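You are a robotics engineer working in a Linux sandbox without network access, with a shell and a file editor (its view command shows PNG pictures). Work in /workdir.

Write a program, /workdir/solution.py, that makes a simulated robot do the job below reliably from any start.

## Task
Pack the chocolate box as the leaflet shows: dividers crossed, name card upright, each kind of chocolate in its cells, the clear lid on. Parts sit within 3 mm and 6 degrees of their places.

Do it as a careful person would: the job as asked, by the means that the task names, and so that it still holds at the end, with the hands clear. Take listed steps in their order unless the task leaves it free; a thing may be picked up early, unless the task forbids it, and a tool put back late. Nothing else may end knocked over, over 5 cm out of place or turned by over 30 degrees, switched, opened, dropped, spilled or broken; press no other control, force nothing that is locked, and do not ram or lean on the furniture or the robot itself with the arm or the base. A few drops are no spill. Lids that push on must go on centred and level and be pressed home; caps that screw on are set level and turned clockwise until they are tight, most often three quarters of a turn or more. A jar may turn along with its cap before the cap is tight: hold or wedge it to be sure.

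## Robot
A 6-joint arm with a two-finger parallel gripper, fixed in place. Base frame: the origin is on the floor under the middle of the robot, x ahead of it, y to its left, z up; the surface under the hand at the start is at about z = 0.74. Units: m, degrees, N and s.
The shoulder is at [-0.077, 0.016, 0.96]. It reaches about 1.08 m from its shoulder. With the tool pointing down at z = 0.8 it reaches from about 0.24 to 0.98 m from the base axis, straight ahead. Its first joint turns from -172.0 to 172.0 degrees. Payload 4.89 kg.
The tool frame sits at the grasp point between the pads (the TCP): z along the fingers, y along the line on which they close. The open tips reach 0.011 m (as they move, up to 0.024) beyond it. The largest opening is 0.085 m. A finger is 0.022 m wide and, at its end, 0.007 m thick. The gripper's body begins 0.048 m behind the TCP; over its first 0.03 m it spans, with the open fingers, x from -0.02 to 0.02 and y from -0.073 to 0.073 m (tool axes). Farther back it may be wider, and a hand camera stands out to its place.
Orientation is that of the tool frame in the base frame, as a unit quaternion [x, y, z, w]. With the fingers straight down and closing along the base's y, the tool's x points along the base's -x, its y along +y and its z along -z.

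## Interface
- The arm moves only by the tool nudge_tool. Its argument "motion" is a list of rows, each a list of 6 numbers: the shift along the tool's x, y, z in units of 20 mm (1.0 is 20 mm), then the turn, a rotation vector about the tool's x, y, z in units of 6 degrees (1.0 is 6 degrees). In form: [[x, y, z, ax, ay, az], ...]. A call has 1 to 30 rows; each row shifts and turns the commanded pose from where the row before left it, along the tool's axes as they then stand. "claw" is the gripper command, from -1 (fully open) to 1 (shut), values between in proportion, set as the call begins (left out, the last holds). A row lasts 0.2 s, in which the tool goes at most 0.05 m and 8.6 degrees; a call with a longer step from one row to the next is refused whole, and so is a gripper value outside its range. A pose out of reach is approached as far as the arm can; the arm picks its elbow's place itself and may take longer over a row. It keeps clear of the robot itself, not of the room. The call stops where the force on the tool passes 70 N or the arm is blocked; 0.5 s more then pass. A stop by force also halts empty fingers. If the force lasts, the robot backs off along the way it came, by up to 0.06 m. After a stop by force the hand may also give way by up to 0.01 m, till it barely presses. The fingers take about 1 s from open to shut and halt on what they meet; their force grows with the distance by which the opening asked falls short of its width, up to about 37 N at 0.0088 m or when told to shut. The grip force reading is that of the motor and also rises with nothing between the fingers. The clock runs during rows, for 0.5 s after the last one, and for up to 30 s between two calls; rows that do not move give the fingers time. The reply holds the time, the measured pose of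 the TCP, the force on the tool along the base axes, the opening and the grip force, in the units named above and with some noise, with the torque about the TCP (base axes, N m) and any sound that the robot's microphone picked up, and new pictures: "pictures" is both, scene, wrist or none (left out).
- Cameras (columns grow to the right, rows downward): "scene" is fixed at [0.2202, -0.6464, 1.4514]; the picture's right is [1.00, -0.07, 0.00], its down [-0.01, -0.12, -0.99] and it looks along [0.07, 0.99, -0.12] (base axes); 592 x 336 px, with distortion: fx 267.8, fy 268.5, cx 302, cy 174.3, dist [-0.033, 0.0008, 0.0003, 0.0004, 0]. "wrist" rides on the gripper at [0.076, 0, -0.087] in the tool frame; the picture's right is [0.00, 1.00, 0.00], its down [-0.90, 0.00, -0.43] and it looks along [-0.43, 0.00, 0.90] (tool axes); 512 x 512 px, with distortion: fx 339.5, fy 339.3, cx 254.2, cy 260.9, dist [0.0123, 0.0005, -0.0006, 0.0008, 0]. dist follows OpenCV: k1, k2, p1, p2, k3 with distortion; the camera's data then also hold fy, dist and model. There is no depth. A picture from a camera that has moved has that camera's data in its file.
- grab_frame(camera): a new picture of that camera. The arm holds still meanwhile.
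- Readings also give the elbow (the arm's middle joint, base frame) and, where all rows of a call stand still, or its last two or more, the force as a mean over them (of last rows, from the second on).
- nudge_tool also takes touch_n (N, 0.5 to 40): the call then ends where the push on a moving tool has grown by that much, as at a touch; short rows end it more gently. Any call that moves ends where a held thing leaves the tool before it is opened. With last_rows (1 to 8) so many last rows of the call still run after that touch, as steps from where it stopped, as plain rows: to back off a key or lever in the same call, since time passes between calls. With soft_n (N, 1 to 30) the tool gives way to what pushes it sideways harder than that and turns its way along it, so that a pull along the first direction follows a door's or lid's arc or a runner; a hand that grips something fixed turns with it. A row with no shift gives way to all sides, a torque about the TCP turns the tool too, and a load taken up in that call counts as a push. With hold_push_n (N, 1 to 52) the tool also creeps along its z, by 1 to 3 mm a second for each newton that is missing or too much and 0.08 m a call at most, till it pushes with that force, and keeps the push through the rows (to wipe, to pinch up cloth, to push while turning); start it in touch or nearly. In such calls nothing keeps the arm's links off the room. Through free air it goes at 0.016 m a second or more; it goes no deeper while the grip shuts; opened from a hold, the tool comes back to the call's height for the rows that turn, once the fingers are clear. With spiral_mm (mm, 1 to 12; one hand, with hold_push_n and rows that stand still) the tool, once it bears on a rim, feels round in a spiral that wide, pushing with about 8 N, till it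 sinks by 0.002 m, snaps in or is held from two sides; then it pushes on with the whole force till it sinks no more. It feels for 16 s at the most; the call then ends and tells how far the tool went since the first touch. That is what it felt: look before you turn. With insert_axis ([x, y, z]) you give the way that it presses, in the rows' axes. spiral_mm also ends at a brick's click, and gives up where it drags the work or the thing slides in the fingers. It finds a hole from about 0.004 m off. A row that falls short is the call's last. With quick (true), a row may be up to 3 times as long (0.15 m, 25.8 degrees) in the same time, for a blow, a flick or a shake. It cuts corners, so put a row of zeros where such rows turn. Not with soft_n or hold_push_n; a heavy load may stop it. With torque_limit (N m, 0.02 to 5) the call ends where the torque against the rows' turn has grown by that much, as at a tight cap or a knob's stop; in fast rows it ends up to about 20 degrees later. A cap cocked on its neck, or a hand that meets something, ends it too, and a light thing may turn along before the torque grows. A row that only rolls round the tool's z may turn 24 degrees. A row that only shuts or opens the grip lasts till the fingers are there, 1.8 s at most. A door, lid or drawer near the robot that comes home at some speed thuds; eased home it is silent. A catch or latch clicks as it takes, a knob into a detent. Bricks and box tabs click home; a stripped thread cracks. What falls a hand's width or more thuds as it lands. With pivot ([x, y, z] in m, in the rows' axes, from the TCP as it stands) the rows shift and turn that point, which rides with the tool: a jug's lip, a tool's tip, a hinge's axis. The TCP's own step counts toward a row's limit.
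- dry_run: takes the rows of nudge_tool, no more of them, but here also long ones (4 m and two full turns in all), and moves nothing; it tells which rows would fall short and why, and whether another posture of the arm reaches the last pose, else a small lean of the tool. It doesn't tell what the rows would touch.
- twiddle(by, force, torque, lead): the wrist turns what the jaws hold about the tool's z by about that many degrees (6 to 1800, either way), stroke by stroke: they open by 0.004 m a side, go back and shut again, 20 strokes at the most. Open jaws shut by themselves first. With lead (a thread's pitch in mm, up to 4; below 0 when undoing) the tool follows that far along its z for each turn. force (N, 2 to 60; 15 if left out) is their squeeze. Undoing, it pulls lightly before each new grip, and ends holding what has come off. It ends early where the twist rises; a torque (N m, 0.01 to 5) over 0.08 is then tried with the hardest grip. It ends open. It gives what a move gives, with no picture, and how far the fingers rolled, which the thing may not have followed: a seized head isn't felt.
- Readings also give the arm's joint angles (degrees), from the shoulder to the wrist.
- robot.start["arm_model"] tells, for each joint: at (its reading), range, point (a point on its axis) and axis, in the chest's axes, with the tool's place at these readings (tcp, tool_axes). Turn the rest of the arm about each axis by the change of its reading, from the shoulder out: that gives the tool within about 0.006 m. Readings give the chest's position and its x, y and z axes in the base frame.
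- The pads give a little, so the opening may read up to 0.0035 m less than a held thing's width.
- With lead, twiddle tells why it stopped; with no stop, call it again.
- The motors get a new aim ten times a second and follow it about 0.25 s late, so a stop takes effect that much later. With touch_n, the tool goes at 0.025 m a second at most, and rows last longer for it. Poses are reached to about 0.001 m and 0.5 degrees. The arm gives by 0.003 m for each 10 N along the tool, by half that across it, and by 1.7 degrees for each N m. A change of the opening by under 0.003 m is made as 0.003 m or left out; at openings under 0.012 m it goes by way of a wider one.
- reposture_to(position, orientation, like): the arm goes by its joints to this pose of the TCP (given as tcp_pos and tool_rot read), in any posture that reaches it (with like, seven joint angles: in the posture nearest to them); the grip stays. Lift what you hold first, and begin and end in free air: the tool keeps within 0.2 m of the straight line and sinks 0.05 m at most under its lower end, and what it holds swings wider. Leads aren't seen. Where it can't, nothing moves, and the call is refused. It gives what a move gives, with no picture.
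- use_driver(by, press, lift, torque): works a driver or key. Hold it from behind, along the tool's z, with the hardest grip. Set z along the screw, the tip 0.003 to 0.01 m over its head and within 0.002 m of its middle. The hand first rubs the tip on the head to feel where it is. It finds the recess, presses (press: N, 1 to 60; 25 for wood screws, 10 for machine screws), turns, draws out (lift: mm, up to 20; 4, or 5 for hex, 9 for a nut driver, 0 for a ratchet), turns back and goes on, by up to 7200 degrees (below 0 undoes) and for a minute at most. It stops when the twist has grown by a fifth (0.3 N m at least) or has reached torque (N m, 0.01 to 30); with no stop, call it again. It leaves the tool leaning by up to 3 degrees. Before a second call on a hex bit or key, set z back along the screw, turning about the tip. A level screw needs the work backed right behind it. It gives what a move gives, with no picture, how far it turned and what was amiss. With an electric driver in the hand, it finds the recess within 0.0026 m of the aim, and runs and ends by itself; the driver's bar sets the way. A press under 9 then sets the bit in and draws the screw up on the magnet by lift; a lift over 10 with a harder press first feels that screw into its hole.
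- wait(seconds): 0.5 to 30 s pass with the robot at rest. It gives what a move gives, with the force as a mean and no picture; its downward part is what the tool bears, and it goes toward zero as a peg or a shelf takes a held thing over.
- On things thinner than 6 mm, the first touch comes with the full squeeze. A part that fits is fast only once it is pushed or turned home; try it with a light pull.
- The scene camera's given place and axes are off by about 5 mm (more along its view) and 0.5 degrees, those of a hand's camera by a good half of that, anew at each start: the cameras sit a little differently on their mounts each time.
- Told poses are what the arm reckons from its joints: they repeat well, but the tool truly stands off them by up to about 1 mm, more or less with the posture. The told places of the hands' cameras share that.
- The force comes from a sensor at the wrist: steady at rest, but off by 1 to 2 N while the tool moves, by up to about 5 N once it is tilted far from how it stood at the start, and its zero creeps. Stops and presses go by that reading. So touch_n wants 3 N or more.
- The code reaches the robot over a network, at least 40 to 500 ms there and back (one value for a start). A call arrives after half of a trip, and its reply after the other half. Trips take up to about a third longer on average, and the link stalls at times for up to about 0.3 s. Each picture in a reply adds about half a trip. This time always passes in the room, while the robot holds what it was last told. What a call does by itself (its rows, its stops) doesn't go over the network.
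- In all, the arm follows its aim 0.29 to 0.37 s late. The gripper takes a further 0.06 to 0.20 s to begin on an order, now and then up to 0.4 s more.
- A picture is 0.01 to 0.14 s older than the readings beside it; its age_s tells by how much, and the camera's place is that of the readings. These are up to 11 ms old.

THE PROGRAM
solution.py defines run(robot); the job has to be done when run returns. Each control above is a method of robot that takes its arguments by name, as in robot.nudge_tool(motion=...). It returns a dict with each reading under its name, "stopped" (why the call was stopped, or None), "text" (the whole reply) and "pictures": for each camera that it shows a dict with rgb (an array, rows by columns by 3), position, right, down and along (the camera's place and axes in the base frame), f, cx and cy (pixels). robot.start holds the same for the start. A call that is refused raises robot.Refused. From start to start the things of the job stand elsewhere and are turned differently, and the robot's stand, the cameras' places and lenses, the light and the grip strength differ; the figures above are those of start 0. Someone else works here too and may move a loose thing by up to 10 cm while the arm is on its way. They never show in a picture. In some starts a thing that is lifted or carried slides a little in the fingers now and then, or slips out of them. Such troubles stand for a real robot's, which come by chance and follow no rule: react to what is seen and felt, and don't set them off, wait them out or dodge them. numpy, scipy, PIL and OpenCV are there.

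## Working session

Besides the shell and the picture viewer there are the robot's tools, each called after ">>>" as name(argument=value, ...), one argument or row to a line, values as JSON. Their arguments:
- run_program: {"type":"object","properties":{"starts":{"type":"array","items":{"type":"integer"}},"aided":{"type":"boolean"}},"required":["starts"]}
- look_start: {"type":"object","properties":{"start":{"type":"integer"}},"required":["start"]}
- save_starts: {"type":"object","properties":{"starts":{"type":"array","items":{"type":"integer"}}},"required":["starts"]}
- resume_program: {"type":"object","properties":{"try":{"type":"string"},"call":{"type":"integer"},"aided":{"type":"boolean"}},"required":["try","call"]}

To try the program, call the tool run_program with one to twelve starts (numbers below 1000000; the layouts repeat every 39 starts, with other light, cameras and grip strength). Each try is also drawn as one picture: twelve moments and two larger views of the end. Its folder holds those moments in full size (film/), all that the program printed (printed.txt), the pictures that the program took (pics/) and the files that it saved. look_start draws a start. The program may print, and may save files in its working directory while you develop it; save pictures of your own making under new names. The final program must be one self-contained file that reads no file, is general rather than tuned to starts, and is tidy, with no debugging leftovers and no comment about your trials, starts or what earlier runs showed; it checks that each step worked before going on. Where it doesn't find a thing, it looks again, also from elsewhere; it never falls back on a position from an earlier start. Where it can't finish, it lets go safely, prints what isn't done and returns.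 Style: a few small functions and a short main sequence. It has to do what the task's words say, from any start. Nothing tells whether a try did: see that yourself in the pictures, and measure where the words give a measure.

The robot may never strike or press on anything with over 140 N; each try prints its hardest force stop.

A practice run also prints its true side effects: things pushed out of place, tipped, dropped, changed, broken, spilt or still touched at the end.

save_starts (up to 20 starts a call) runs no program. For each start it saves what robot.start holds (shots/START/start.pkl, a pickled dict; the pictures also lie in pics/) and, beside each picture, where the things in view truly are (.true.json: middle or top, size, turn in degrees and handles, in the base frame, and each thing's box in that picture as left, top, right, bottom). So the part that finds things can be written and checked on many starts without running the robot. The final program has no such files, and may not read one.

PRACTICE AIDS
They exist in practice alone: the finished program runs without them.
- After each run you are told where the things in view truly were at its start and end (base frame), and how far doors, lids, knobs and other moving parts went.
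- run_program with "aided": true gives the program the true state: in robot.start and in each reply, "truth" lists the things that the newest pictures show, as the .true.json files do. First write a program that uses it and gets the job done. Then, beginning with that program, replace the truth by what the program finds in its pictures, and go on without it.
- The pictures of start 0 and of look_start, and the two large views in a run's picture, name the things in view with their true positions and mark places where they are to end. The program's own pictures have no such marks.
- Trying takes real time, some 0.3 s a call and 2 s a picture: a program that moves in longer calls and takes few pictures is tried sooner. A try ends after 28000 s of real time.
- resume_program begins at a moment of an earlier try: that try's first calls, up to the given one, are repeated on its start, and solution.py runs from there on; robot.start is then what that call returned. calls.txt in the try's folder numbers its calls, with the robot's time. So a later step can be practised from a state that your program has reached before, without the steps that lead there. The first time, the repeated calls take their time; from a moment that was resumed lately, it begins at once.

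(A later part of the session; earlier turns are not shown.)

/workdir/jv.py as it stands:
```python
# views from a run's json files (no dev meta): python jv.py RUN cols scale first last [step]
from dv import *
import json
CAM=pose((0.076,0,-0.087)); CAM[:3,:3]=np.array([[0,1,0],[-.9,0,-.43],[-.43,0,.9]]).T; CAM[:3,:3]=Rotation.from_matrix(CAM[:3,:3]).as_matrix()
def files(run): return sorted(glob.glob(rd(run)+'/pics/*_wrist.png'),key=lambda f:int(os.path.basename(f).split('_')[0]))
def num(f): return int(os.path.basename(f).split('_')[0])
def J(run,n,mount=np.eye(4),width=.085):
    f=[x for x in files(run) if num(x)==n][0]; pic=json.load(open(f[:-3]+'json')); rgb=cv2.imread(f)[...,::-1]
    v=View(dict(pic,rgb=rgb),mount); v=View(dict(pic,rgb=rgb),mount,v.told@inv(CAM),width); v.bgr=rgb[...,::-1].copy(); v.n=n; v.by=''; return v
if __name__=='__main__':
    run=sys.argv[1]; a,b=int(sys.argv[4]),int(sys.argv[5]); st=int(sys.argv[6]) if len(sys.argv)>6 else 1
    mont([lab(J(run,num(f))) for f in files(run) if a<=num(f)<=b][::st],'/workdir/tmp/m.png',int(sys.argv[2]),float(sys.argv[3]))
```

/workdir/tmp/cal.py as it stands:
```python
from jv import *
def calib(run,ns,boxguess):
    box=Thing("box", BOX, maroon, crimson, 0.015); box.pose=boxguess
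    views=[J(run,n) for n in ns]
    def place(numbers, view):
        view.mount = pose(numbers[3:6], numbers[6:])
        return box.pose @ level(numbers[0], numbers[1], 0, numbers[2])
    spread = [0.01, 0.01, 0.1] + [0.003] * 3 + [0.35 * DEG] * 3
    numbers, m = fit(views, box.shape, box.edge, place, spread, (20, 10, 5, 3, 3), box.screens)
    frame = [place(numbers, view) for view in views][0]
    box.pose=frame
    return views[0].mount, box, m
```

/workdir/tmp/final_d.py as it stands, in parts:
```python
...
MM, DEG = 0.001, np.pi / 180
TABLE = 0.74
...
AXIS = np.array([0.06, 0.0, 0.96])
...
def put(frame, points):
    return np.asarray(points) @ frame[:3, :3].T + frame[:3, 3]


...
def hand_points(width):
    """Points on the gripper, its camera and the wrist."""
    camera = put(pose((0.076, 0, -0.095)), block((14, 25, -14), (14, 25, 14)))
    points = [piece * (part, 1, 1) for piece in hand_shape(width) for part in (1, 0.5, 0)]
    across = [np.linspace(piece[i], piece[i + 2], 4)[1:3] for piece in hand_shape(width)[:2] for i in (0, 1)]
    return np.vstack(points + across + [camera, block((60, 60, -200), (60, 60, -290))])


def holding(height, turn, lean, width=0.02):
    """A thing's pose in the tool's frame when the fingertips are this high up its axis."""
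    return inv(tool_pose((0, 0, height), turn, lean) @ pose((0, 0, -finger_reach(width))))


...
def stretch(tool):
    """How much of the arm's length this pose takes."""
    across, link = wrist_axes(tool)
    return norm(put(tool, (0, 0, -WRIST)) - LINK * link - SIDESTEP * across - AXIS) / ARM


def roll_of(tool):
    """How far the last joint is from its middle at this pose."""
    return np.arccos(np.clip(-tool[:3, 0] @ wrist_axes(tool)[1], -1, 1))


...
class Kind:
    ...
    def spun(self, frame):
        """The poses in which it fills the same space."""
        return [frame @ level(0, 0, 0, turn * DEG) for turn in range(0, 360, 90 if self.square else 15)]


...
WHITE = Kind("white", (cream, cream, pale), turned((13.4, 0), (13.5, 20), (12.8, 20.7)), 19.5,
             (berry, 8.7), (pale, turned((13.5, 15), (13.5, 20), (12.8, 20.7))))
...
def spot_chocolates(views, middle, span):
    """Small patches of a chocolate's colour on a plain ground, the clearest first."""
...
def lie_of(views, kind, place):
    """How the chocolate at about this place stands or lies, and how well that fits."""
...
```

>>> run_program(
  starts=[235,236,237,238,239,240,241,242,243,245,246,247],
)

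```text
start 235: the program ran to its end; ended at 1593 s after 745 calls; force stops 0; side effects: none; picture: runs/048_start235/film.png
truly, at the start (base frame, m): chocolate box middle [0.68, 0.227, 0.751], turned 0.0 degrees; long divider middle [0.697, 0.483, 0.756], turned -93.0 degrees; long divider middle [0.729, 0.481, 0.756], turned -93.0 degrees; short divider middle [0.761, 0.48, 0.756], turned -93.0 degrees; short divider middle [0.793, 0.478, 0.756], turned -93.0 degrees; short divider middle [0.825, 0.476, 0.756], turned -93.0 degrees; name card middle [0.857, 0.474, 0.764], turned -93.0 degrees; dark chocolate middle [0.845, 0.154, 0.754], turned -141.0 degrees; dark chocolate middle [0.82, 0.073, 0.764], turned 14.0 degrees; dark chocolate middle [0.84, -0.043, 0.764], turned 127.0 degrees; dark chocolate middle [0.897, -0.09, 0.758], turned -117.0 degrees; milk chocolate middle [0.681, 0.108, 0.751], turned 56.0 degrees; milk chocolate middle [0.612, 0.056, 0.751], turned -114.0 degrees; milk chocolate middle [0.795, -0.197, 0.751], turned -10.0 degrees; milk chocolate middle [0.733, -0.173, 0.751], turned 152.0 degrees; pink chocolate middle [0.77, 0.338, 0.752], turned 65.0 degrees
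truly, at the end (base frame, m): chocolate box middle [0.68, 0.223, 0.751], turned 0.0 degrees; long divider middle [0.68, 0.239, 0.753], turned 0.0 degrees; long divider middle [0.68, 0.199, 0.753], turned 180.0 degrees; short divider middle [0.64, 0.218, 0.753], turned -90.0 degrees; short divider middle [0.72, 0.218, 0.753], turned -90.0 degrees; name card middle [0.68, 0.285, 0.761], turned 0.0 degrees; dark chocolate middle [0.74, 0.179, 0.759], turned -140.0 degrees; dark chocolate middle [0.7, 0.218, 0.759], turned 11.0 degrees; dark chocolate middle [0.62, 0.259, 0.759], turned -144.0 degrees; dark chocolate middle [0.66, 0.219, 0.759], turned -15.0 degrees; milk chocolate middle [0.66, 0.179, 0.756], turned 90.0 degrees; milk chocolate middle [0.699, 0.259, 0.756], turned 0.0 degrees; milk chocolate middle [0.74, 0.218, 0.756], turned 0.0 degrees; milk chocolate middle [0.619, 0.219, 0.756], turned -89.0 degrees; pink chocolate middle [0.62, 0.18, 0.757], turned 106.0 degrees; pink chocolate middle [0.739, 0.258, 0.757], turned 63.0 degrees
Trying again: it slipped out of the fingers
Trying again: the long divider is not between the fingers
Trying again: it slipped out of the fingers
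The box is packed.

start 236: the program ran to its end; ended at 1112 s after 577 calls; force stops 0; side effects: none; picture: runs/048_start236/film.png
truly, at the start (base frame, m): chocolate box middle [0.337, 0.615, 0.751], turned -178.0 degrees; long divider middle [0.104, 0.53, 0.756], turned -8.0 degrees; long divider middle [0.108, 0.562, 0.756], turned -8.0 degrees; short divider middle [0.113, 0.593, 0.756], turned -8.0 degrees; short divider middle [0.117, 0.625, 0.756], turned -8.0 degrees; short divider middle [0.121, 0.657, 0.756], turned -8.0 degrees; name card middle [0.125, 0.689, 0.764], turned -8.0 degrees; dark chocolate middle [0.726, 0.73, 0.754], turned 8.0 degrees; dark chocolate middle [0.665, 0.753, 0.754], turned 13.0 degrees; dark chocolate middle [0.589, 0.733, 0.754], turned 0.0 degrees; dark chocolate middle [0.565, 0.396, 0.754], turned -75.0 degrees; milk chocolate middle [0.317, 0.466, 0.751], turned 95.0 degrees; milk chocolate middle [0.762, 0.613, 0.751], turned 148.0 degrees; milk chocolate middle [0.533, 0.762, 0.751], turned 47.0 degrees; milk chocolate middle [0.518, 0.705, 0.751], turned 95.0 degrees; pink chocolate middle [0.409, 0.44, 0.752], turned 99.0 degrees
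truly, at the end (base frame, m): chocolate box middle [0.337, 0.617, 0.751], turned -179.0 degrees; long divider middle [0.337, 0.601, 0.753], turned 1.0 degrees; long divider middle [0.337, 0.641, 0.753], turned 1.0 degrees; short divider middle [0.337, 0.622, 0.753], turned 91.0 degrees; short divider middle [0.377, 0.622, 0.753], turned 91.0 degrees; short divider middle [0.297, 0.621, 0.753], turned 92.0 degrees; name card middle [0.339, 0.555, 0.761], turned -179.0 degrees; dark chocolate middle [0.317, 0.618, 0.759], turned -62.0 degrees; dark chocolate middle [0.277, 0.659, 0.759], turned -27.0 degrees; dark chocolate middle [0.358, 0.621, 0.759], turned 29.0 degrees; dark chocolate middle [0.399, 0.583, 0.759], turned -28.0 degrees; milk chocolate middle [0.319, 0.58, 0.756], turned -178.0 degrees; milk chocolate middle [0.356, 0.659, 0.756], turned -179.0 degrees; milk chocolate middle [0.278, 0.619, 0.756], turned 92.0 degrees; milk chocolate middle [0.398, 0.621, 0.756], turned -180.0 degrees; pink chocolate middle [0.279, 0.58, 0.757], turned 145.0 degrees
Trying again: it slipped out of the fingers
The box is packed.

start 237: the program ran to its end; ended at 1087 s after 547 calls; force stops 0; side effects: none; picture: runs/048_start237/film.png
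truly, at the start (base frame, m): chocolate box middle [0.406, 0.519, 0.751], turned -45.0 degrees; long divider middle [0.124, 0.587, 0.756], turned -51.0 degrees; long divider middle [0.149, 0.607, 0.756], turned -51.0 degrees; short divider middle [0.173, 0.628, 0.756], turned -51.0 degrees; short divider middle [0.198, 0.648, 0.756], turned -51.0 degrees; short divider middle [0.223, 0.668, 0.756], turned -51.0 degrees; name card middle [0.248, 0.688, 0.764], turned -51.0 degrees; dark chocolate middle [0.326, 0.606, 0.754], turned 139.0 degrees; dark chocolate middle [0.728, 0.379, 0.754], turned 130.0 degrees; dark chocolate middle [0.62, 0.513, 0.754], turned 103.0 degrees; dark chocolate middle [0.496, 0.185, 0.754], turned -15.0 degrees; milk chocolate middle [0.44, 0.408, 0.752], turned -72.0 degrees; milk chocolate middle [0.624, 0.301, 0.761], turned 0.0 degrees; milk chocolate middle [0.556, 0.136, 0.751], turned 61.0 degrees; milk chocolate middle [0.359, 0.225, 0.751], turned -16.0 degrees; pink chocolate middle [0.239, 0.455, 0.752], turned -13.0 degrees
truly, at the end (base frame, m): chocolate box middle [0.408, 0.521, 0.751], turned -45.0 degrees; long divider middle [0.419, 0.532, 0.753], turned 135.0 degrees; long divider middle [0.391, 0.504, 0.753], turned 135.0 degrees; short divider middle [0.405, 0.519, 0.753], turned -135.0 degrees; short divider middle [0.377, 0.547, 0.753], turned -135.0 degrees; short divider middle [0.434, 0.491, 0.753], turned -135.0 degrees; name card middle [0.451, 0.565, 0.761], turned -45.0 degrees; dark chocolate middle [0.42, 0.446, 0.759], turned 36.0 degrees; dark chocolate middle [0.391, 0.531, 0.759], turned 145.0 degrees; dark chocolate middle [0.391, 0.588, 0.759], turned 119.0 degrees; dark chocolate middle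 [0.419, 0.503, 0.759], turned -57.0 degrees; milk chocolate middle [0.363, 0.503, 0.756], turned 46.0 degrees; milk chocolate middle [0.362, 0.559, 0.756], turned 45.0 degrees; milk chocolate middle [0.447, 0.475, 0.756], turned 135.0 degrees; milk chocolate middle [0.447, 0.532, 0.756], turned 45.0 degrees; pink chocolate middle [0.476, 0.503, 0.757], turned -28.0 degrees
Trying again: no dark chocolate is where one seemed to be
The box is packed.

start 238: the program ran to its end; ended at 933 s after 522 calls; force stops 0; side effects: none; picture: runs/048_start238/film.png
truly, at the start (base frame, m): chocolate box middle [0.705, 0.031, 0.751], turned -90.0 degrees; long divider middle [0.621, 0.311, 0.756], turned -127.0 degrees; long divider middle [0.647, 0.292, 0.756], turned -127.0 degrees; short divider middle [0.673, 0.272, 0.756], turned -127.0 degrees; short divider middle [0.698, 0.253, 0.756], turned -127.0 degrees; short divider middle [0.724, 0.234, 0.756], turned -127.0 degrees; name card middle [0.749, 0.215, 0.764], turned -127.0 degrees; dark chocolate middle [0.94, -0.092, 0.754], turned -2.0 degrees; dark chocolate middle [0.732, -0.339, 0.753], turned 4.0 degrees; dark chocolate middle [0.548, -0.22, 0.754], turned -112.0 degrees; dark chocolate middle [0.618, -0.235, 0.764], turned 74.0 degrees; milk chocolate middle [0.53, 0.059, 0.751], turned 88.0 degrees; milk chocolate middle [0.589, 0.123, 0.751], turned 147.0 degrees; milk chocolate middle [0.486, 0.08, 0.751], turned 97.0 degrees; milk chocolate middle [0.761, -0.411, 0.751], turned 154.0 degrees; pink chocolate middle [0.52, -0.057, 0.752], turned 178.0 degrees
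truly, at the end (base frame, m): chocolate box middle [0.708, 0.031, 0.751], turned -90.0 degrees; long divider middle [0.724, 0.03, 0.753], turned 90.0 degrees; long divider middle [0.684, 0.03, 0.753], turned 90.0 degrees; short divider middle [0.705, 0.03, 0.753], turned -180.0 degrees; short divider middle [0.705, 0.07, 0.753], turned 180.0 degrees; short divider middle [0.705, -0.01, 0.753], turned -180.0 degrees; name card middle [0.77, 0.03, 0.761], turned -90.0 degrees; dark chocolate middle [0.704, 0.051, 0.759], turned 11.0 degrees; dark chocolate middle [0.704, 0.011, 0.759], turned -14.0 degrees; dark chocolate middle [0.664, -0.029, 0.759], turned -155.0 degrees; dark chocolate middle [0.744, 0.091, 0.759], turned 101.0 degrees; milk chocolate middle [0.704, -0.029, 0.756], turned 90.0 degrees; milk chocolate middle [0.704, 0.091, 0.756], turned 179.0 degrees; milk chocolate middle [0.664, 0.052, 0.756], turned 90.0 degrees; milk chocolate middle [0.743, 0.01, 0.756], turned 180.0 degrees; pink chocolate middle [0.743, -0.029, 0.757], turned -153.0 degrees
The box is packed.

start 239: the program ran to its end; ended at 1048 s after 549 calls; force stops 0; side effects: none; picture: runs/048_start239/film.png
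truly, at the start (base frame, m): chocolate box middle [0.383, 0.589, 0.751], turned -18.0 degrees; long divider middle [0.186, 0.492, 0.756], turned 20.0 degrees; long divider middle [0.175, 0.522, 0.756], turned 20.0 degrees; short divider middle [0.164, 0.552, 0.756], turned 20.0 degrees; short divider middle [0.153, 0.582, 0.756], turned 20.0 degrees; short divider middle [0.142, 0.612, 0.756], turned 20.0 degrees; name card middle [0.131, 0.642, 0.764], turned 20.0 degrees; milk chocolate middle [0.407, 0.433, 0.751], turned 2.0 degrees; milk chocolate middle [0.582, 0.68, 0.761], turned -27.0 degrees; milk chocolate middle [0.824, 0.503, 0.751], turned -36.0 degrees; milk chocolate middle [0.46, 0.422, 0.751], turned -114.0 degrees; pink chocolate middle [0.67, 0.555, 0.762], turned 50.0 degrees; pink chocolate middle [0.694, 0.381, 0.752], turned -17.0 degrees; white chocolate middle [0.668, 0.445, 0.75], turned 89.0 degrees; clear lid middle [0.42, 0.78, 0.767], turned 0.0 degrees; divider holder middle [0.158, 0.567, 0.746], turned 20.0 degrees
truly, at the end (base frame, m): chocolate box middle [0.386, 0.594, 0.751], turned -18.0 degrees; long divider middle [0.391, 0.609, 0.753], turned -18.0 degrees; long divider middle [0.379, 0.571, 0.753], turned -18.0 degrees; short divider middle [0.385, 0.591, 0.753], turned 72.0 degrees; short divider middle [0.347, 0.603, 0.753], turned 72.0 degrees; short divider middle [0.424, 0.578, 0.753], turned 72.0 degrees; name card middle [0.406, 0.653, 0.761], turned -18.0 degrees; dark chocolate middle [0.365, 0.596, 0.759], turned 40.0 degrees; dark chocolate middle [0.341, 0.647, 0.759], turned -169.0 degrees; dark chocolate middle [0.403, 0.584, 0.759], turned 118.0 degrees; dark chocolate middle [0.429, 0.534, 0.759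], turned 140.0 degrees; milk chocolate middle [0.416, 0.622, 0.756], turned 72.0 degrees; milk chocolate middle [0.353, 0.559, 0.756], turned -18.0 degrees; milk chocolate middle [0.441, 0.571, 0.756], turned -19.0 degrees; milk chocolate middle [0.327, 0.609, 0.756], turned -108.0 degrees; pink chocolate middle [0.314, 0.57, 0.757], turned 78.0 degrees
The box is packed.

start 240: the program ran to its end; ended at 1315 s after 608 calls; force stops 0; side effects: none; picture: runs/048_start240/film.png
truly, at the start (base frame, m): chocolate box middle [0.328, 0.602, 0.751], turned 5.0 degrees; long divider middle [0.064, 0.592, 0.756], turned -16.0 degrees; long divider middle [0.073, 0.622, 0.756], turned -16.0 degrees; short divider middle [0.082, 0.653, 0.756], turned -16.0 degrees; short divider middle [0.091, 0.684, 0.756], turned -16.0 degrees; short divider middle [0.1, 0.714, 0.756], turned -16.0 degrees; name card middle [0.109, 0.745, 0.764], turned -16.0 degrees; dark chocolate middle [0.457, 0.459, 0.754], turned -46.0 degrees; dark chocolate middle [0.759, 0.633, 0.754], turned -179.0 degrees; dark chocolate middle [0.53, 0.543, 0.764], turned -23.0 degrees; dark chocolate middle [0.478, 0.356, 0.754], turned 100.0 degrees; milk chocolate middle [0.601, 0.746, 0.751], turned 47.0 degrees; milk chocolate middle [0.602, 0.607, 0.761], turned 28.0 degrees; milk chocolate middle [0.683, 0.611, 0.752], turned 138.0 degrees; milk chocolate middle [0.71, 0.699, 0.751], turned 115.0 degrees; pink chocolate middle [0.376, 0.465, 0.752], turned 104.0 degrees
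truly, at the end (base frame, m): chocolate box middle [0.328, 0.603, 0.751], turned 5.0 degrees; long divider middle [0.327, 0.619, 0.753], turned -175.0 degrees; long divider middle [0.331, 0.58, 0.753], turned -175.0 degrees; short divider middle [0.329, 0.6, 0.753], turned -85.0 degrees; short divider middle [0.29, 0.597, 0.753], turned -85.0 degrees; short divider middle [0.369, 0.603, 0.753], turned -85.0 degrees; name card middle [0.324, 0.665, 0.761], turned 5.0 degrees; dark chocolate middle [0.309, 0.598, 0.759], turned -23.0 degrees; dark chocolate middle [0.266, 0.635, 0.759], turned -127.0 degrees; dark chocolate middle [0.391, 0.564, 0.759], turned -60.0 degrees; dark chocolate middle [0.348, 0.601, 0.759], turned 73.0 degrees; milk chocolate middle [0.268, 0.595, 0.756], turned 95.0 degrees; milk chocolate middle [0.346, 0.641, 0.756], turned 94.0 degrees; milk chocolate middle [0.389, 0.604, 0.756], turned 94.0 degrees; milk chocolate middle [0.312, 0.558, 0.756], turned -175.0 degrees; pink chocolate middle [0.386, 0.643, 0.757], turned 121.0 degrees
Trying again: no pink chocolate is where one seemed to be
The box is packed.

start 241: the program ran to its end; ended at 2978 s after 1199 calls; force stops 0; side effects: none; picture: runs/048_start241/film.png
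truly, at the start (base frame, m): chocolate box middle [0.412, 0.613, 0.751], turned 2.0 degrees; long divider middle [0.189, 0.526, 0.756], turned 5.0 degrees; long divider middle [0.186, 0.558, 0.756], turned 5.0 degrees; short divider middle [0.184, 0.59, 0.756], turned 5.0 degrees; short divider middle [0.181, 0.622, 0.756], turned 5.0 degrees; short divider middle [0.178, 0.654, 0.756], turned 5.0 degrees; name card middle [0.176, 0.685, 0.764], turned 5.0 degrees; dark chocolate middle [0.524, 0.361, 0.754], turned -136.0 degrees; dark chocolate middle [0.799, 0.536, 0.754], turned 31.0 degrees; dark chocolate middle [0.677, 0.745, 0.754], turned -157.0 degrees; dark chocolate middle [0.608, 0.714, 0.754], turned -30.0 degrees; milk chocolate middle [0.618, 0.537, 0.761], turned -157.0 degrees; milk chocolate middle [0.557, 0.743, 0.751], turned -158.0 degrees; milk chocolate middle [0.538, 0.481, 0.751], turned 179.0 degrees; milk chocolate middle [0.456, 0.442, 0.751], turned -165.0 degrees; pink chocolate middle [0.693, 0.47, 0.752], turned 130.0 degrees
truly, at the end (base frame, m): chocolate box middle [0.412, 0.614, 0.751], turned 2.0 degrees; long divider middle [0.411, 0.63, 0.753], turned 2.0 degrees; long divider middle [0.413, 0.59, 0.753], turned 2.0 degrees; short divider middle [0.412, 0.61, 0.753], turned 92.0 degrees; short divider middle [0.373, 0.608, 0.753], turned 92.0 degrees; short divider middle [0.453, 0.612, 0.753], turned 92.0 degrees; name card middle [0.41, 0.676, 0.761], turned 2.0 degrees; dark chocolate middle [0.524, 0.361, 0.754], turned -136.0 degrees; dark chocolate middle [0.35, 0.648, 0.759], turned 79.0 degrees; dark chocolate middle [0.433, 0.611, 0.759], turned 157.0 degrees; dark chocolate middle [0.392, 0.61, 0.759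], turned 16.0 degrees; milk chocolate middle [0.352, 0.608, 0.756], turned -88.0 degrees; milk chocolate middle [0.472, 0.612, 0.756], turned 93.0 degrees; milk chocolate middle [0.394, 0.569, 0.756], turned -87.0 degrees; milk chocolate middle [0.43, 0.65, 0.756], turned -87.0 degrees; pink chocolate middle [0.471, 0.652, 0.757], turned -169.0 degrees
Trying again: no white chocolate is where one seemed to be
Trying again: the white chocolate is out of reach
Trying again: the white chocolate is out of reach
Trying again: the white chocolate is out of reach
Trying again: the white chocolate is out of reach
Trying again: the white chocolate is out of reach
Trying again: the white chocolate is out of reach
Trying again: the white chocolate is out of reach
Trying again: the white chocolate is out of reach
Trying again: the white chocolate is out of reach
Trying again: the white chocolate is out of reach
Trying again: the white chocolate is out of reach
Trying again: the white chocolate is out of reach
Trying again: the white chocolate is out of reach
Trying again: the white chocolate is out of reach
Trying again: the white chocolate is out of reach
Trying again: the white chocolate is out of reach
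Trying again: the white chocolate is out of reach
Trying again: the white chocolate is out of reach
Trying again: the white chocolate is out of reach
Trying again: the white chocolate is out of reach
Trying again: the white chocolate is out of reach
Trying again: the white chocolate is out of reach
Trying again: the white chocolate is out of reach
Trying again: the white chocolate is out of reach
Trying again: the white chocolate is out of reach
Trying again: the white chocolate is out of reach
Trying again: the white chocolate is out of reach
Trying again: the white chocolate is out of reach
Trying again: the white chocolate is out of reach
Stopped, as too many tries failed. Not done: chocolates, lid

start 242: the program ran to its end; ended at 935 s after 491 calls; force stops 0; side effects: none; picture: runs/048_start242/film.png
truly, at the start (base frame, m): chocolate box middle [0.262, 0.599, 0.751], turned 0.0 degrees; long divider middle [0.071, 0.573, 0.756], turned -1.0 degrees; long divider middle [0.072, 0.605, 0.756], turned -1.0 degrees; short divider middle [0.072, 0.637, 0.756], turned -1.0 degrees; short divider middle [0.073, 0.669, 0.756], turned -1.0 degrees; short divider middle [0.073, 0.701, 0.756], turned -1.0 degrees; name card middle [0.074, 0.733, 0.764], turned -1.0 degrees; dark chocolate middle [0.568, 0.449, 0.754], turned -164.0 degrees; dark chocolate middle [0.276, 0.452, 0.754], turned 45.0 degrees; dark chocolate middle [0.442, 0.731, 0.754], turned 103.0 degrees; milk chocolate middle [0.464, 0.586, 0.761], turned 83.0 degrees; milk chocolate middle [0.319, 0.371, 0.751], turned -135.0 degrees; milk chocolate middle [0.515, 0.462, 0.751], turned 80.0 degrees; milk chocolate middle [0.516, 0.77, 0.751], turned -76.0 degrees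; pink chocolate middle [0.584, 0.571, 0.762], turned 120.0 degrees; pink chocolate middle [0.585, 0.627, 0.762], turned 26.0 degrees
truly, at the end (base frame, m): chocolate box middle [0.261, 0.6, 0.751], turned 0.0 degrees; long divider middle [0.261, 0.617, 0.753], turned 0.0 degrees; long divider middle [0.261, 0.577, 0.753], turned 0.0 degrees; short divider middle [0.261, 0.597, 0.753], turned 90.0 degrees; short divider middle [0.221, 0.597, 0.753], turned 90.0 degrees; short divider middle [0.301, 0.597, 0.753], turned 90.0 degrees; name card middle [0.261, 0.663, 0.761], turned 0.0 degrees; dark chocolate middle [0.242, 0.597, 0.759], turned -46.0 degrees; dark chocolate middle [0.281, 0.597, 0.759], turned 169.0 degrees; dark chocolate middle [0.321, 0.557, 0.759], turned 1.0 degrees; dark chocolate middle [0.201, 0.637, 0.759], turned 119.0 degrees; milk chocolate middle [0.321, 0.596, 0.756], turned 90.0 degrees; milk chocolate middle [0.281, 0.636, 0.756], turned -90.0 degrees; milk chocolate middle [0.202, 0.597, 0.756], turned 178.0 degrees; milk chocolate middle [0.241, 0.557, 0.756], turned -90.0 degrees; pink chocolate middle [0.322, 0.637, 0.757], turned 167.0 degrees
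The box is packed.

start 243: the program ran to its end; ended at 1094 s after 547 calls; force stops 0; side effects: none; picture: runs/048_start243/film.png
truly, at the start (base frame, m): chocolate box middle [0.326, 0.596, 0.751], turned 1.0 degrees; long divider middle [0.119, 0.453, 0.756], turned 20.0 degrees; long divider middle [0.108, 0.483, 0.756], turned 20.0 degrees; short divider middle [0.097, 0.514, 0.756], turned 20.0 degrees; short divider middle [0.087, 0.544, 0.756], turned 20.0 degrees; short divider middle [0.076, 0.574, 0.756], turned 20.0 degrees; name card middle [0.065, 0.604, 0.764], turned 20.0 degrees; dark chocolate middle [0.258, 0.401, 0.754], turned 41.0 degrees; dark chocolate middle [0.502, 0.451, 0.754], turned -9.0 degrees; dark chocolate middle [0.755, 0.678, 0.754], turned -67.0 degrees; dark chocolate middle [0.467, 0.601, 0.764], turned -95.0 degrees; milk chocolate middle [0.208, 0.727, 0.751], turned -90.0 degrees; milk chocolate middle [0.685, 0.492, 0.751], turned -147.0 degrees; milk chocolate middle [0.506, 0.765, 0.751], turned -131.0 degrees; milk chocolate middle [0.445, 0.538, 0.761], turned -177.0 degrees; pink chocolate middle [0.596, 0.533, 0.762], turned -174.0 degrees
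truly, at the end (base frame, m): chocolate box middle [0.326, 0.596, 0.751], turned 1.0 degrees; long divider middle [0.326, 0.612, 0.753], turned 1.0 degrees; long divider middle [0.327, 0.572, 0.753], turned 1.0 degrees; short divider middle [0.326, 0.592, 0.753], turned 91.0 degrees; short divider middle [0.286, 0.591, 0.753], turned 91.0 degrees; short divider middle [0.367, 0.593, 0.753], turned 91.0 degrees; name card middle [0.324, 0.658, 0.761], turned 1.0 degrees; dark chocolate middle [0.387, 0.553, 0.759], turned -5.0 degrees; dark chocolate middle [0.346, 0.592, 0.759], turned -56.0 degrees; dark chocolate middle [0.264, 0.629, 0.759], turned -22.0 degrees; dark chocolate middle [0.306, 0.592, 0.759], turned -46.0 degrees; milk chocolate middle [0.265, 0.59, 0.756], turned -89.0 degrees; milk chocolate middle [0.344, 0.632, 0.756], turned -89.0 degrees; milk chocolate middle [0.306, 0.552, 0.756], turned -89.0 degrees; milk chocolate middle [0.385, 0.594, 0.756], turned -88.0 degrees; pink chocolate middle [0.266, 0.551, 0.757], turned -63.0 degrees
Trying again: no dark chocolate is where one seemed to be
The box is packed.

start 245: the program ran to its end; ended at 987 s after 517 calls; force stops 0; side effects: none; picture: runs/048_start245/film.png
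truly, at the start (base frame, m): chocolate box middle [0.276, 0.598, 0.751], turned -4.0 degrees; long divider middle [0.012, 0.495, 0.756], turned -27.0 degrees; long divider middle [0.027, 0.523, 0.756], turned -27.0 degrees; short divider middle [0.041, 0.552, 0.756], turned -27.0 degrees; short divider middle [0.055, 0.58, 0.756], turned -27.0 degrees; short divider middle [0.07, 0.609, 0.756], turned -27.0 degrees; name card middle [0.084, 0.638, 0.764], turned -27.0 degrees; dark chocolate middle [0.509, 0.469, 0.754], turned -99.0 degrees; dark chocolate middle [0.545, 0.379, 0.754], turned 56.0 degrees; dark chocolate middle [0.471, 0.714, 0.754], turned -76.0 degrees; dark chocolate middle [0.684, 0.644, 0.754], turned 8.0 degrees; milk chocolate middle [0.395, 0.753, 0.751], turned -41.0 degrees; milk chocolate middle [0.68, 0.563, 0.751], turned 62.0 degrees; milk chocolate middle [0.449, 0.603, 0.761], turned 70.0 degrees; milk chocolate middle [0.404, 0.538, 0.761], turned 103.0 degrees; pink chocolate middle [0.401, 0.441, 0.752], turned -170.0 degrees
truly, at the end (base frame, m): chocolate box middle [0.277, 0.599, 0.751], turned -4.0 degrees; long divider middle [0.278, 0.615, 0.753], turned 176.0 degrees; long divider middle [0.275, 0.575, 0.753], turned 176.0 degrees; short divider middle [0.277, 0.596, 0.753], turned -94.0 degrees; short divider middle [0.237, 0.598, 0.753], turned -94.0 degrees; short divider middle [0.317, 0.593, 0.753], turned -94.0 degrees; name card middle [0.282, 0.661, 0.761], turned -4.0 degrees; dark chocolate middle [0.297, 0.594, 0.759], turned -134.0 degrees; dark chocolate middle [0.334, 0.551, 0.759], turned 23.0 degrees; dark chocolate middle [0.257, 0.596, 0.759], turned -49.0 degrees; dark chocolate middle [0.219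, 0.638, 0.759], turned 34.0 degrees; milk chocolate middle [0.254, 0.555, 0.756], turned -5.0 degrees; milk chocolate middle [0.299, 0.634, 0.756], turned 86.0 degrees; milk chocolate middle [0.217, 0.598, 0.756], turned 86.0 degrees; milk chocolate middle [0.336, 0.591, 0.756], turned 177.0 degrees; pink chocolate middle [0.339, 0.63, 0.757], turned -129.0 degrees
Trying again: the milk chocolate has moved
The box is packed.

start 246: the program ran to its end; ended at 1049 s after 542 calls; force stops 0; side effects: none; picture: runs/048_start246/film.png
truly, at the start (base frame, m): chocolate box middle [0.314, 0.655, 0.751], turned 8.0 degrees; long divider middle [0.102, 0.515, 0.756], turned 28.0 degrees; long divider middle [0.087, 0.543, 0.756], turned 28.0 degrees; short divider middle [0.072, 0.571, 0.756], turned 28.0 degrees; short divider middle [0.057, 0.6, 0.756], turned 28.0 degrees; short divider middle [0.043, 0.628, 0.756], turned 28.0 degrees; name card middle [0.028, 0.656, 0.764], turned 28.0 degrees; dark chocolate middle [0.522, 0.699, 0.764], turned 107.0 degrees; dark chocolate middle [0.38, 0.533, 0.754], turned -52.0 degrees; dark chocolate middle [0.31, 0.48, 0.754], turned -140.0 degrees; dark chocolate middle [0.716, 0.578, 0.754], turned -92.0 degrees; milk chocolate middle [0.443, 0.759, 0.752], turned -74.0 degrees; milk chocolate middle [0.517, 0.514, 0.751], turned -127.0 degrees; milk chocolate middle [0.521, 0.775, 0.751], turned 48.0 degrees; milk chocolate middle [0.603, 0.384, 0.751], turned -61.0 degrees; pink chocolate middle [0.653, 0.778, 0.752], turned -34.0 degrees
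truly, at the end (base frame, m): chocolate box middle [0.314, 0.655, 0.751], turned 8.0 degrees; long divider middle [0.312, 0.672, 0.753], turned 8.0 degrees; long divider middle [0.318, 0.632, 0.753], turned 8.0 degrees; short divider middle [0.315, 0.652, 0.753], turned 98.0 degrees; short divider middle [0.275, 0.646, 0.753], turned 98.0 degrees; short divider middle [0.355, 0.658, 0.753], turned 99.0 degrees; name card middle [0.305, 0.717, 0.761], turned 8.0 degrees; dark chocolate middle [0.294, 0.649, 0.759], turned 161.0 degrees; dark chocolate middle [0.334, 0.655, 0.759], turned -90.0 degrees; dark chocolate middle [0.38, 0.621, 0.759], turned -179.0 degrees; dark chocolate middle [0.249, 0.683, 0.759], turned -35.0 degrees; milk chocolate middle [0.254, 0.644, 0.756], turned 98.0 degrees; milk chocolate middle [0.328, 0.695, 0.756], turned -81.0 degrees; milk chocolate middle [0.374, 0.661, 0.756], turned 99.0 degrees; milk chocolate middle [0.3, 0.609, 0.756], turned 8.0 degrees; pink chocolate middle [0.26, 0.603, 0.757], turned -14.0 degrees
Trying again: no milk chocolate is where one seemed to be
The box is packed.

start 247: the program ran to its end; ended at 1096 s after 569 calls; force stops 0; side effects: none; picture: runs/048_start247/film.png
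truly, at the start (base frame, m): chocolate box middle [0.275, 0.66, 0.751], turned 5.0 degrees; long divider middle [0.0, 0.567, 0.756], turned -34.0 degrees; long divider middle [0.018, 0.593, 0.756], turned -34.0 degrees; short divider middle [0.037, 0.62, 0.756], turned -34.0 degrees; short divider middle [0.055, 0.646, 0.756], turned -34.0 degrees; short divider middle [0.073, 0.673, 0.756], turned -34.0 degrees; name card middle [0.091, 0.699, 0.764], turned -34.0 degrees; dark chocolate middle [0.437, 0.69, 0.764], turned 13.0 degrees; dark chocolate middle [0.512, 0.709, 0.764], turned 131.0 degrees; dark chocolate middle [0.402, 0.508, 0.754], turned 104.0 degrees; dark chocolate middle [0.498, 0.806, 0.754], turned 53.0 degrees; milk chocolate middle [0.331, 0.543, 0.751], turned 31.0 degrees; milk chocolate middle [0.446, 0.764, 0.751], turned -122.0 degrees; milk chocolate middle [0.546, 0.51, 0.751], turned -41.0 degrees; milk chocolate middle [0.658, 0.626, 0.751], turned -60.0 degrees; pink chocolate middle [0.616, 0.802, 0.752], turned 24.0 degrees
truly, at the end (base frame, m): chocolate box middle [0.275, 0.66, 0.751], turned 5.0 degrees; long divider middle [0.274, 0.677, 0.753], turned -175.0 degrees; long divider middle [0.277, 0.637, 0.753], turned -175.0 degrees; short divider middle [0.275, 0.657, 0.753], turned -85.0 degrees; short divider middle [0.236, 0.654, 0.753], turned -85.0 degrees; short divider middle [0.315, 0.661, 0.753], turned -85.0 degrees; name card middle [0.27, 0.723, 0.761], turned 5.0 degrees; dark chocolate middle [0.339, 0.622, 0.759], turned -24.0 degrees; dark chocolate middle [0.212, 0.692, 0.759], turned 163.0 degrees; dark chocolate middle [0.296, 0.658, 0.759], turned 66.0 degrees; dark chocolate middle [0.255,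 0.654, 0.759], turned 86.0 degrees; milk chocolate middle [0.335, 0.663, 0.756], turned 95.0 degrees; milk chocolate middle [0.259, 0.616, 0.756], turned -85.0 degrees; milk chocolate middle [0.293, 0.699, 0.756], turned 5.0 degrees; milk chocolate middle [0.215, 0.651, 0.756], turned 4.0 degrees; pink chocolate middle [0.218, 0.612, 0.757], turned 42.0 degrees
The box is packed.
```

```bash
cd /workdir && export PYTHONPATH=$PYTHONPATH:.:tmp; ls runs/048_start241/pics | grep wrist.png | sed 's/_wrist.png//' | sort -n | awk '$1>440 && $1<620' | tr '\n' ' '; python jv.py 048_start241 6 0.55 490 560
```

```text
448 450 454 461 470 473 475 479 486 495 498 500 502 504 506 508 510 512 515 518 520 522 524 526 528 530 532 534 537 540 542 544 546 548 550 552 554 556 559 562 564 566 568 570 572 574 577 579 582 585 587 589 591 593 595 597 599 601 603 605 608 610 613 615 617 619 
```

View /workdir/tmp/m.png

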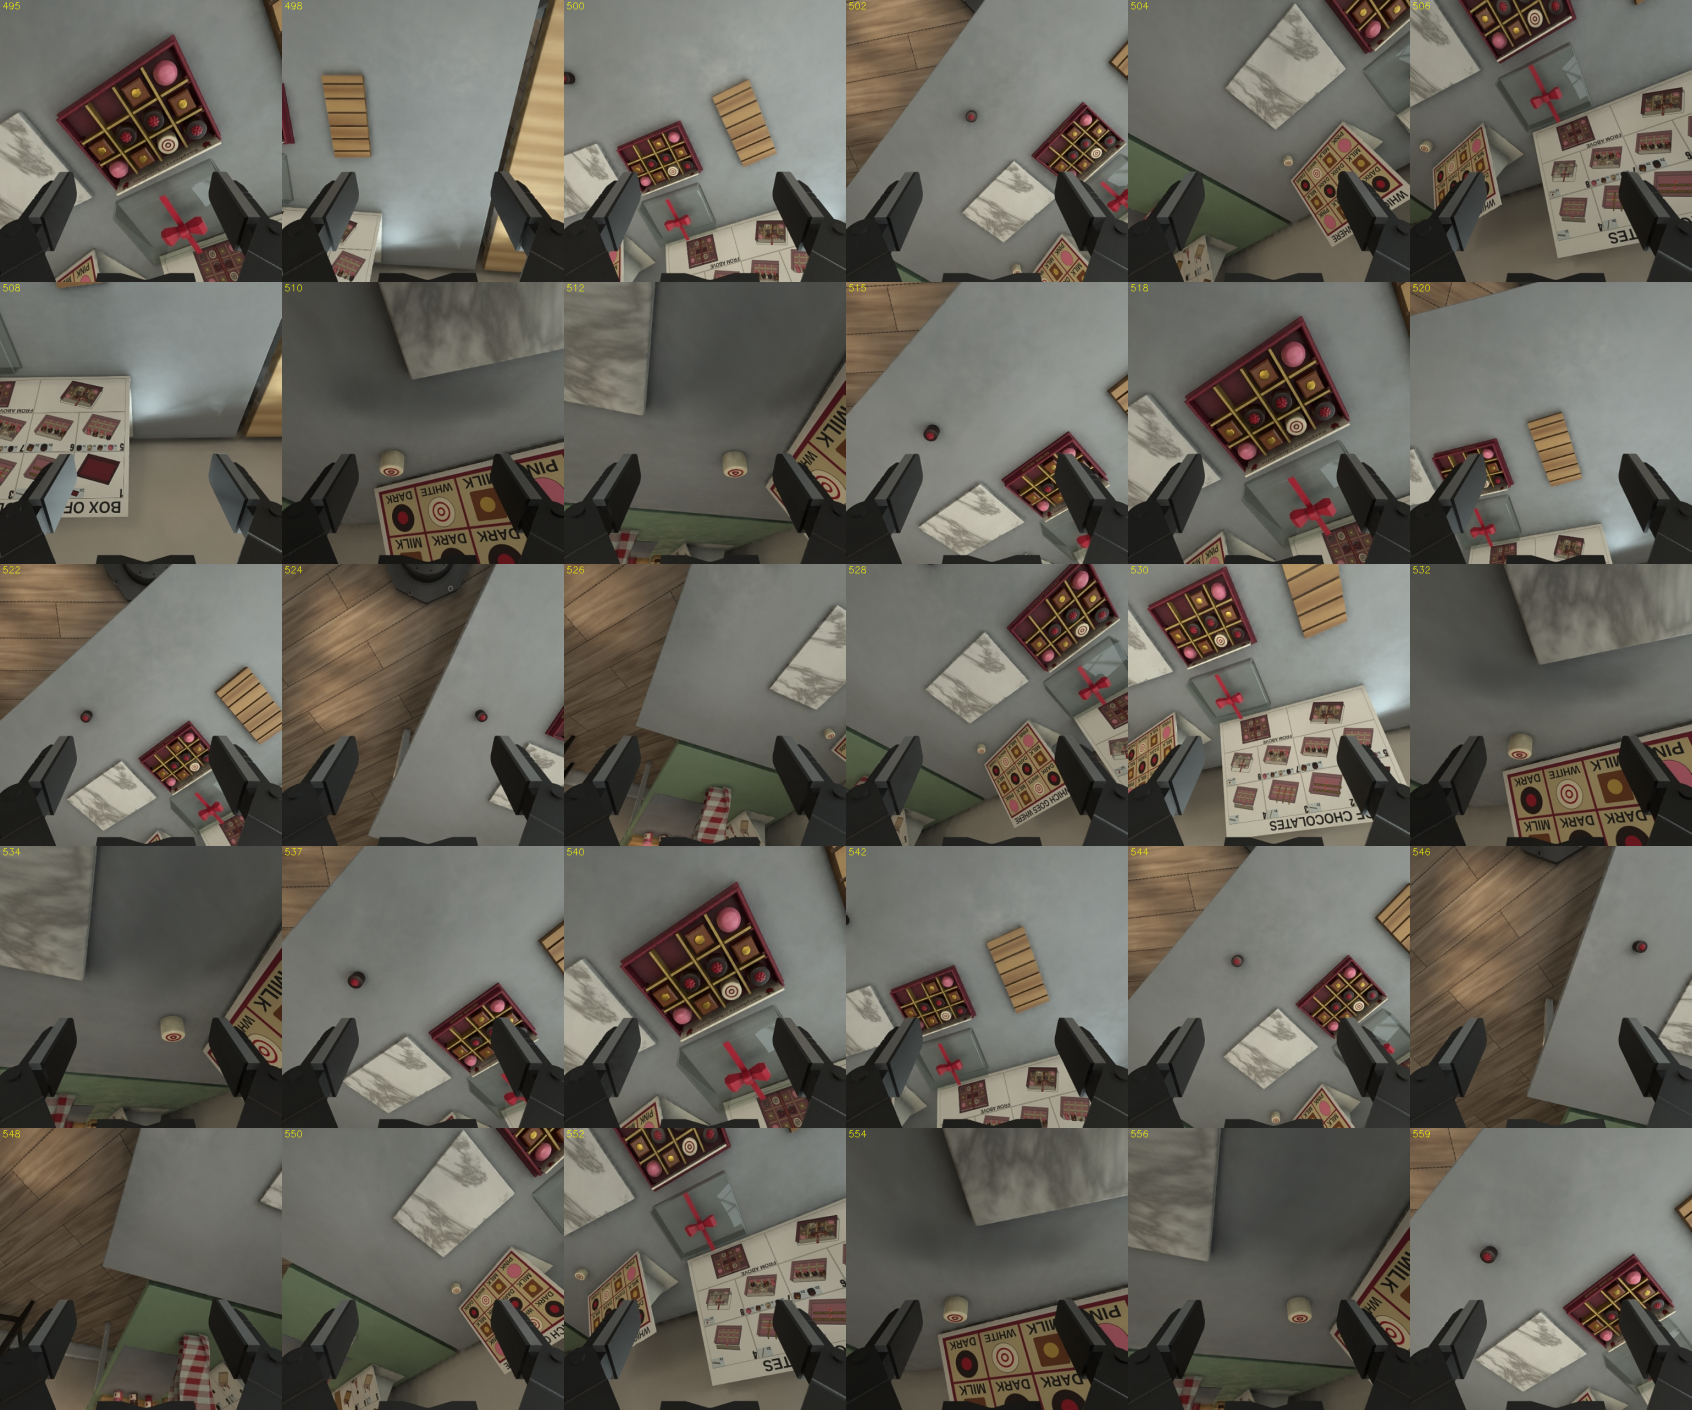

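```bash
cd /workdir && export PYTHONPATH=$PYTHONPATH:.:tmp; cat > tmp/q5.py <<'EOF'
from cal import *
run='048_start241'
print([num(f) for f in files(run)][:20])
ns=[num(f) for f in files(run)]
views=[J(run,n) for n in (510,512)]
for v in views: print(P(v.tool), stretch(v.tool))
sp=spot_chocolates(views,np.array([.8,.85,.75]),.25); print([(s.kind.name,r3(s.place),s.score) for s in sp])
s=[s for s in sp if s.kind is WHITE][0]
fr,m=lie_of(views,WHITE,s.place); print(P(fr),m, norm((fr[:3,3]-AXIS)[:2]))
for lean in (0,16,24,32,40,48,56,64):
    out=[]
    for sg in (1,-1):
        hold=holding(WHITE.straight-.007,0,sg*lean*DEG)
        tools=[f@inv(hold) for f in WHITE.spun(fr)]
        t=min(tools,key=stretch); out.append(f'{stretch(t):.3f} roll {roll_of(t)/DEG:.0f} low {put(t,hand_points(.034))[:,2].min()-TABLE:.4f}')
    print(lean,out)
for n in ns:
    if n<120:
        v=J(run,n); x=[(s.kind.name,r3(s.place[:2],n=0),round(float(s.score),2)) for s in spot_chocolates([v],np.array([.7,.7,.75]),.4) if s.kind is WHITE and s.score>.4]
        if x and v.tool[2,3]>1: print(n,x)
EOF
python tmp/q5.py
```

```text
[0, 2, 5, 8, 11, 14, 17, 21, 25, 28, 30, 33, 36, 38, 42, 45, 48, 53, 56, 64]
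[753.3, 706.6, 810.6] yaw -103.42 tilt 156.0 0.9820965382646704
[729.2, 729.3, 810.7] yaw -163.62 tilt 156.1 0.985516758887078
[('white chocolate', [796.0, 776.0, 757.0], np.float32(0.46563125)), ('milk chocolate', [814.0, 796.0, 757.0], np.float32(0.58687836))]
[810.4, 791.0, 738.9] yaw -0.00 tilt 0.0 1.1509803921568627 1.0903150681778044
0 ['1.204 roll 39 low 0.0125', '1.204 roll 39 low 0.0125']
16 ['1.116 roll 174 low 0.0094', '1.116 roll 6 low 0.0094']
24 ['1.079 roll 174 low 0.0079', '1.079 roll 6 low 0.0079']
32 ['1.047 roll 175 low 0.0065', '1.047 roll 5 low 0.0065']
40 ['1.022 roll 175 low 0.0051', '1.022 roll 5 low 0.0051']
48 ['1.006 roll 175 low 0.0039', '1.006 roll 5 low 0.0039']
56 ['0.998 roll 176 low 0.0029', '0.998 roll 4 low -0.0043']
64 ['1.000 roll 177 low 0.0020', '1.000 roll 3 low -0.0233']
0 [('white chocolate', [650.0, 606.0], 0.57)]
2 [('white chocolate', [730.0, 724.0], 0.54)]
33 [('white chocolate', [740.0, 728.0], 0.87), ('white chocolate', [654.0, 608.0], 0.71)]
36 [('white chocolate', [740.0, 730.0], 0.9), ('white chocolate', [658.0, 604.0], 0.74)]
```

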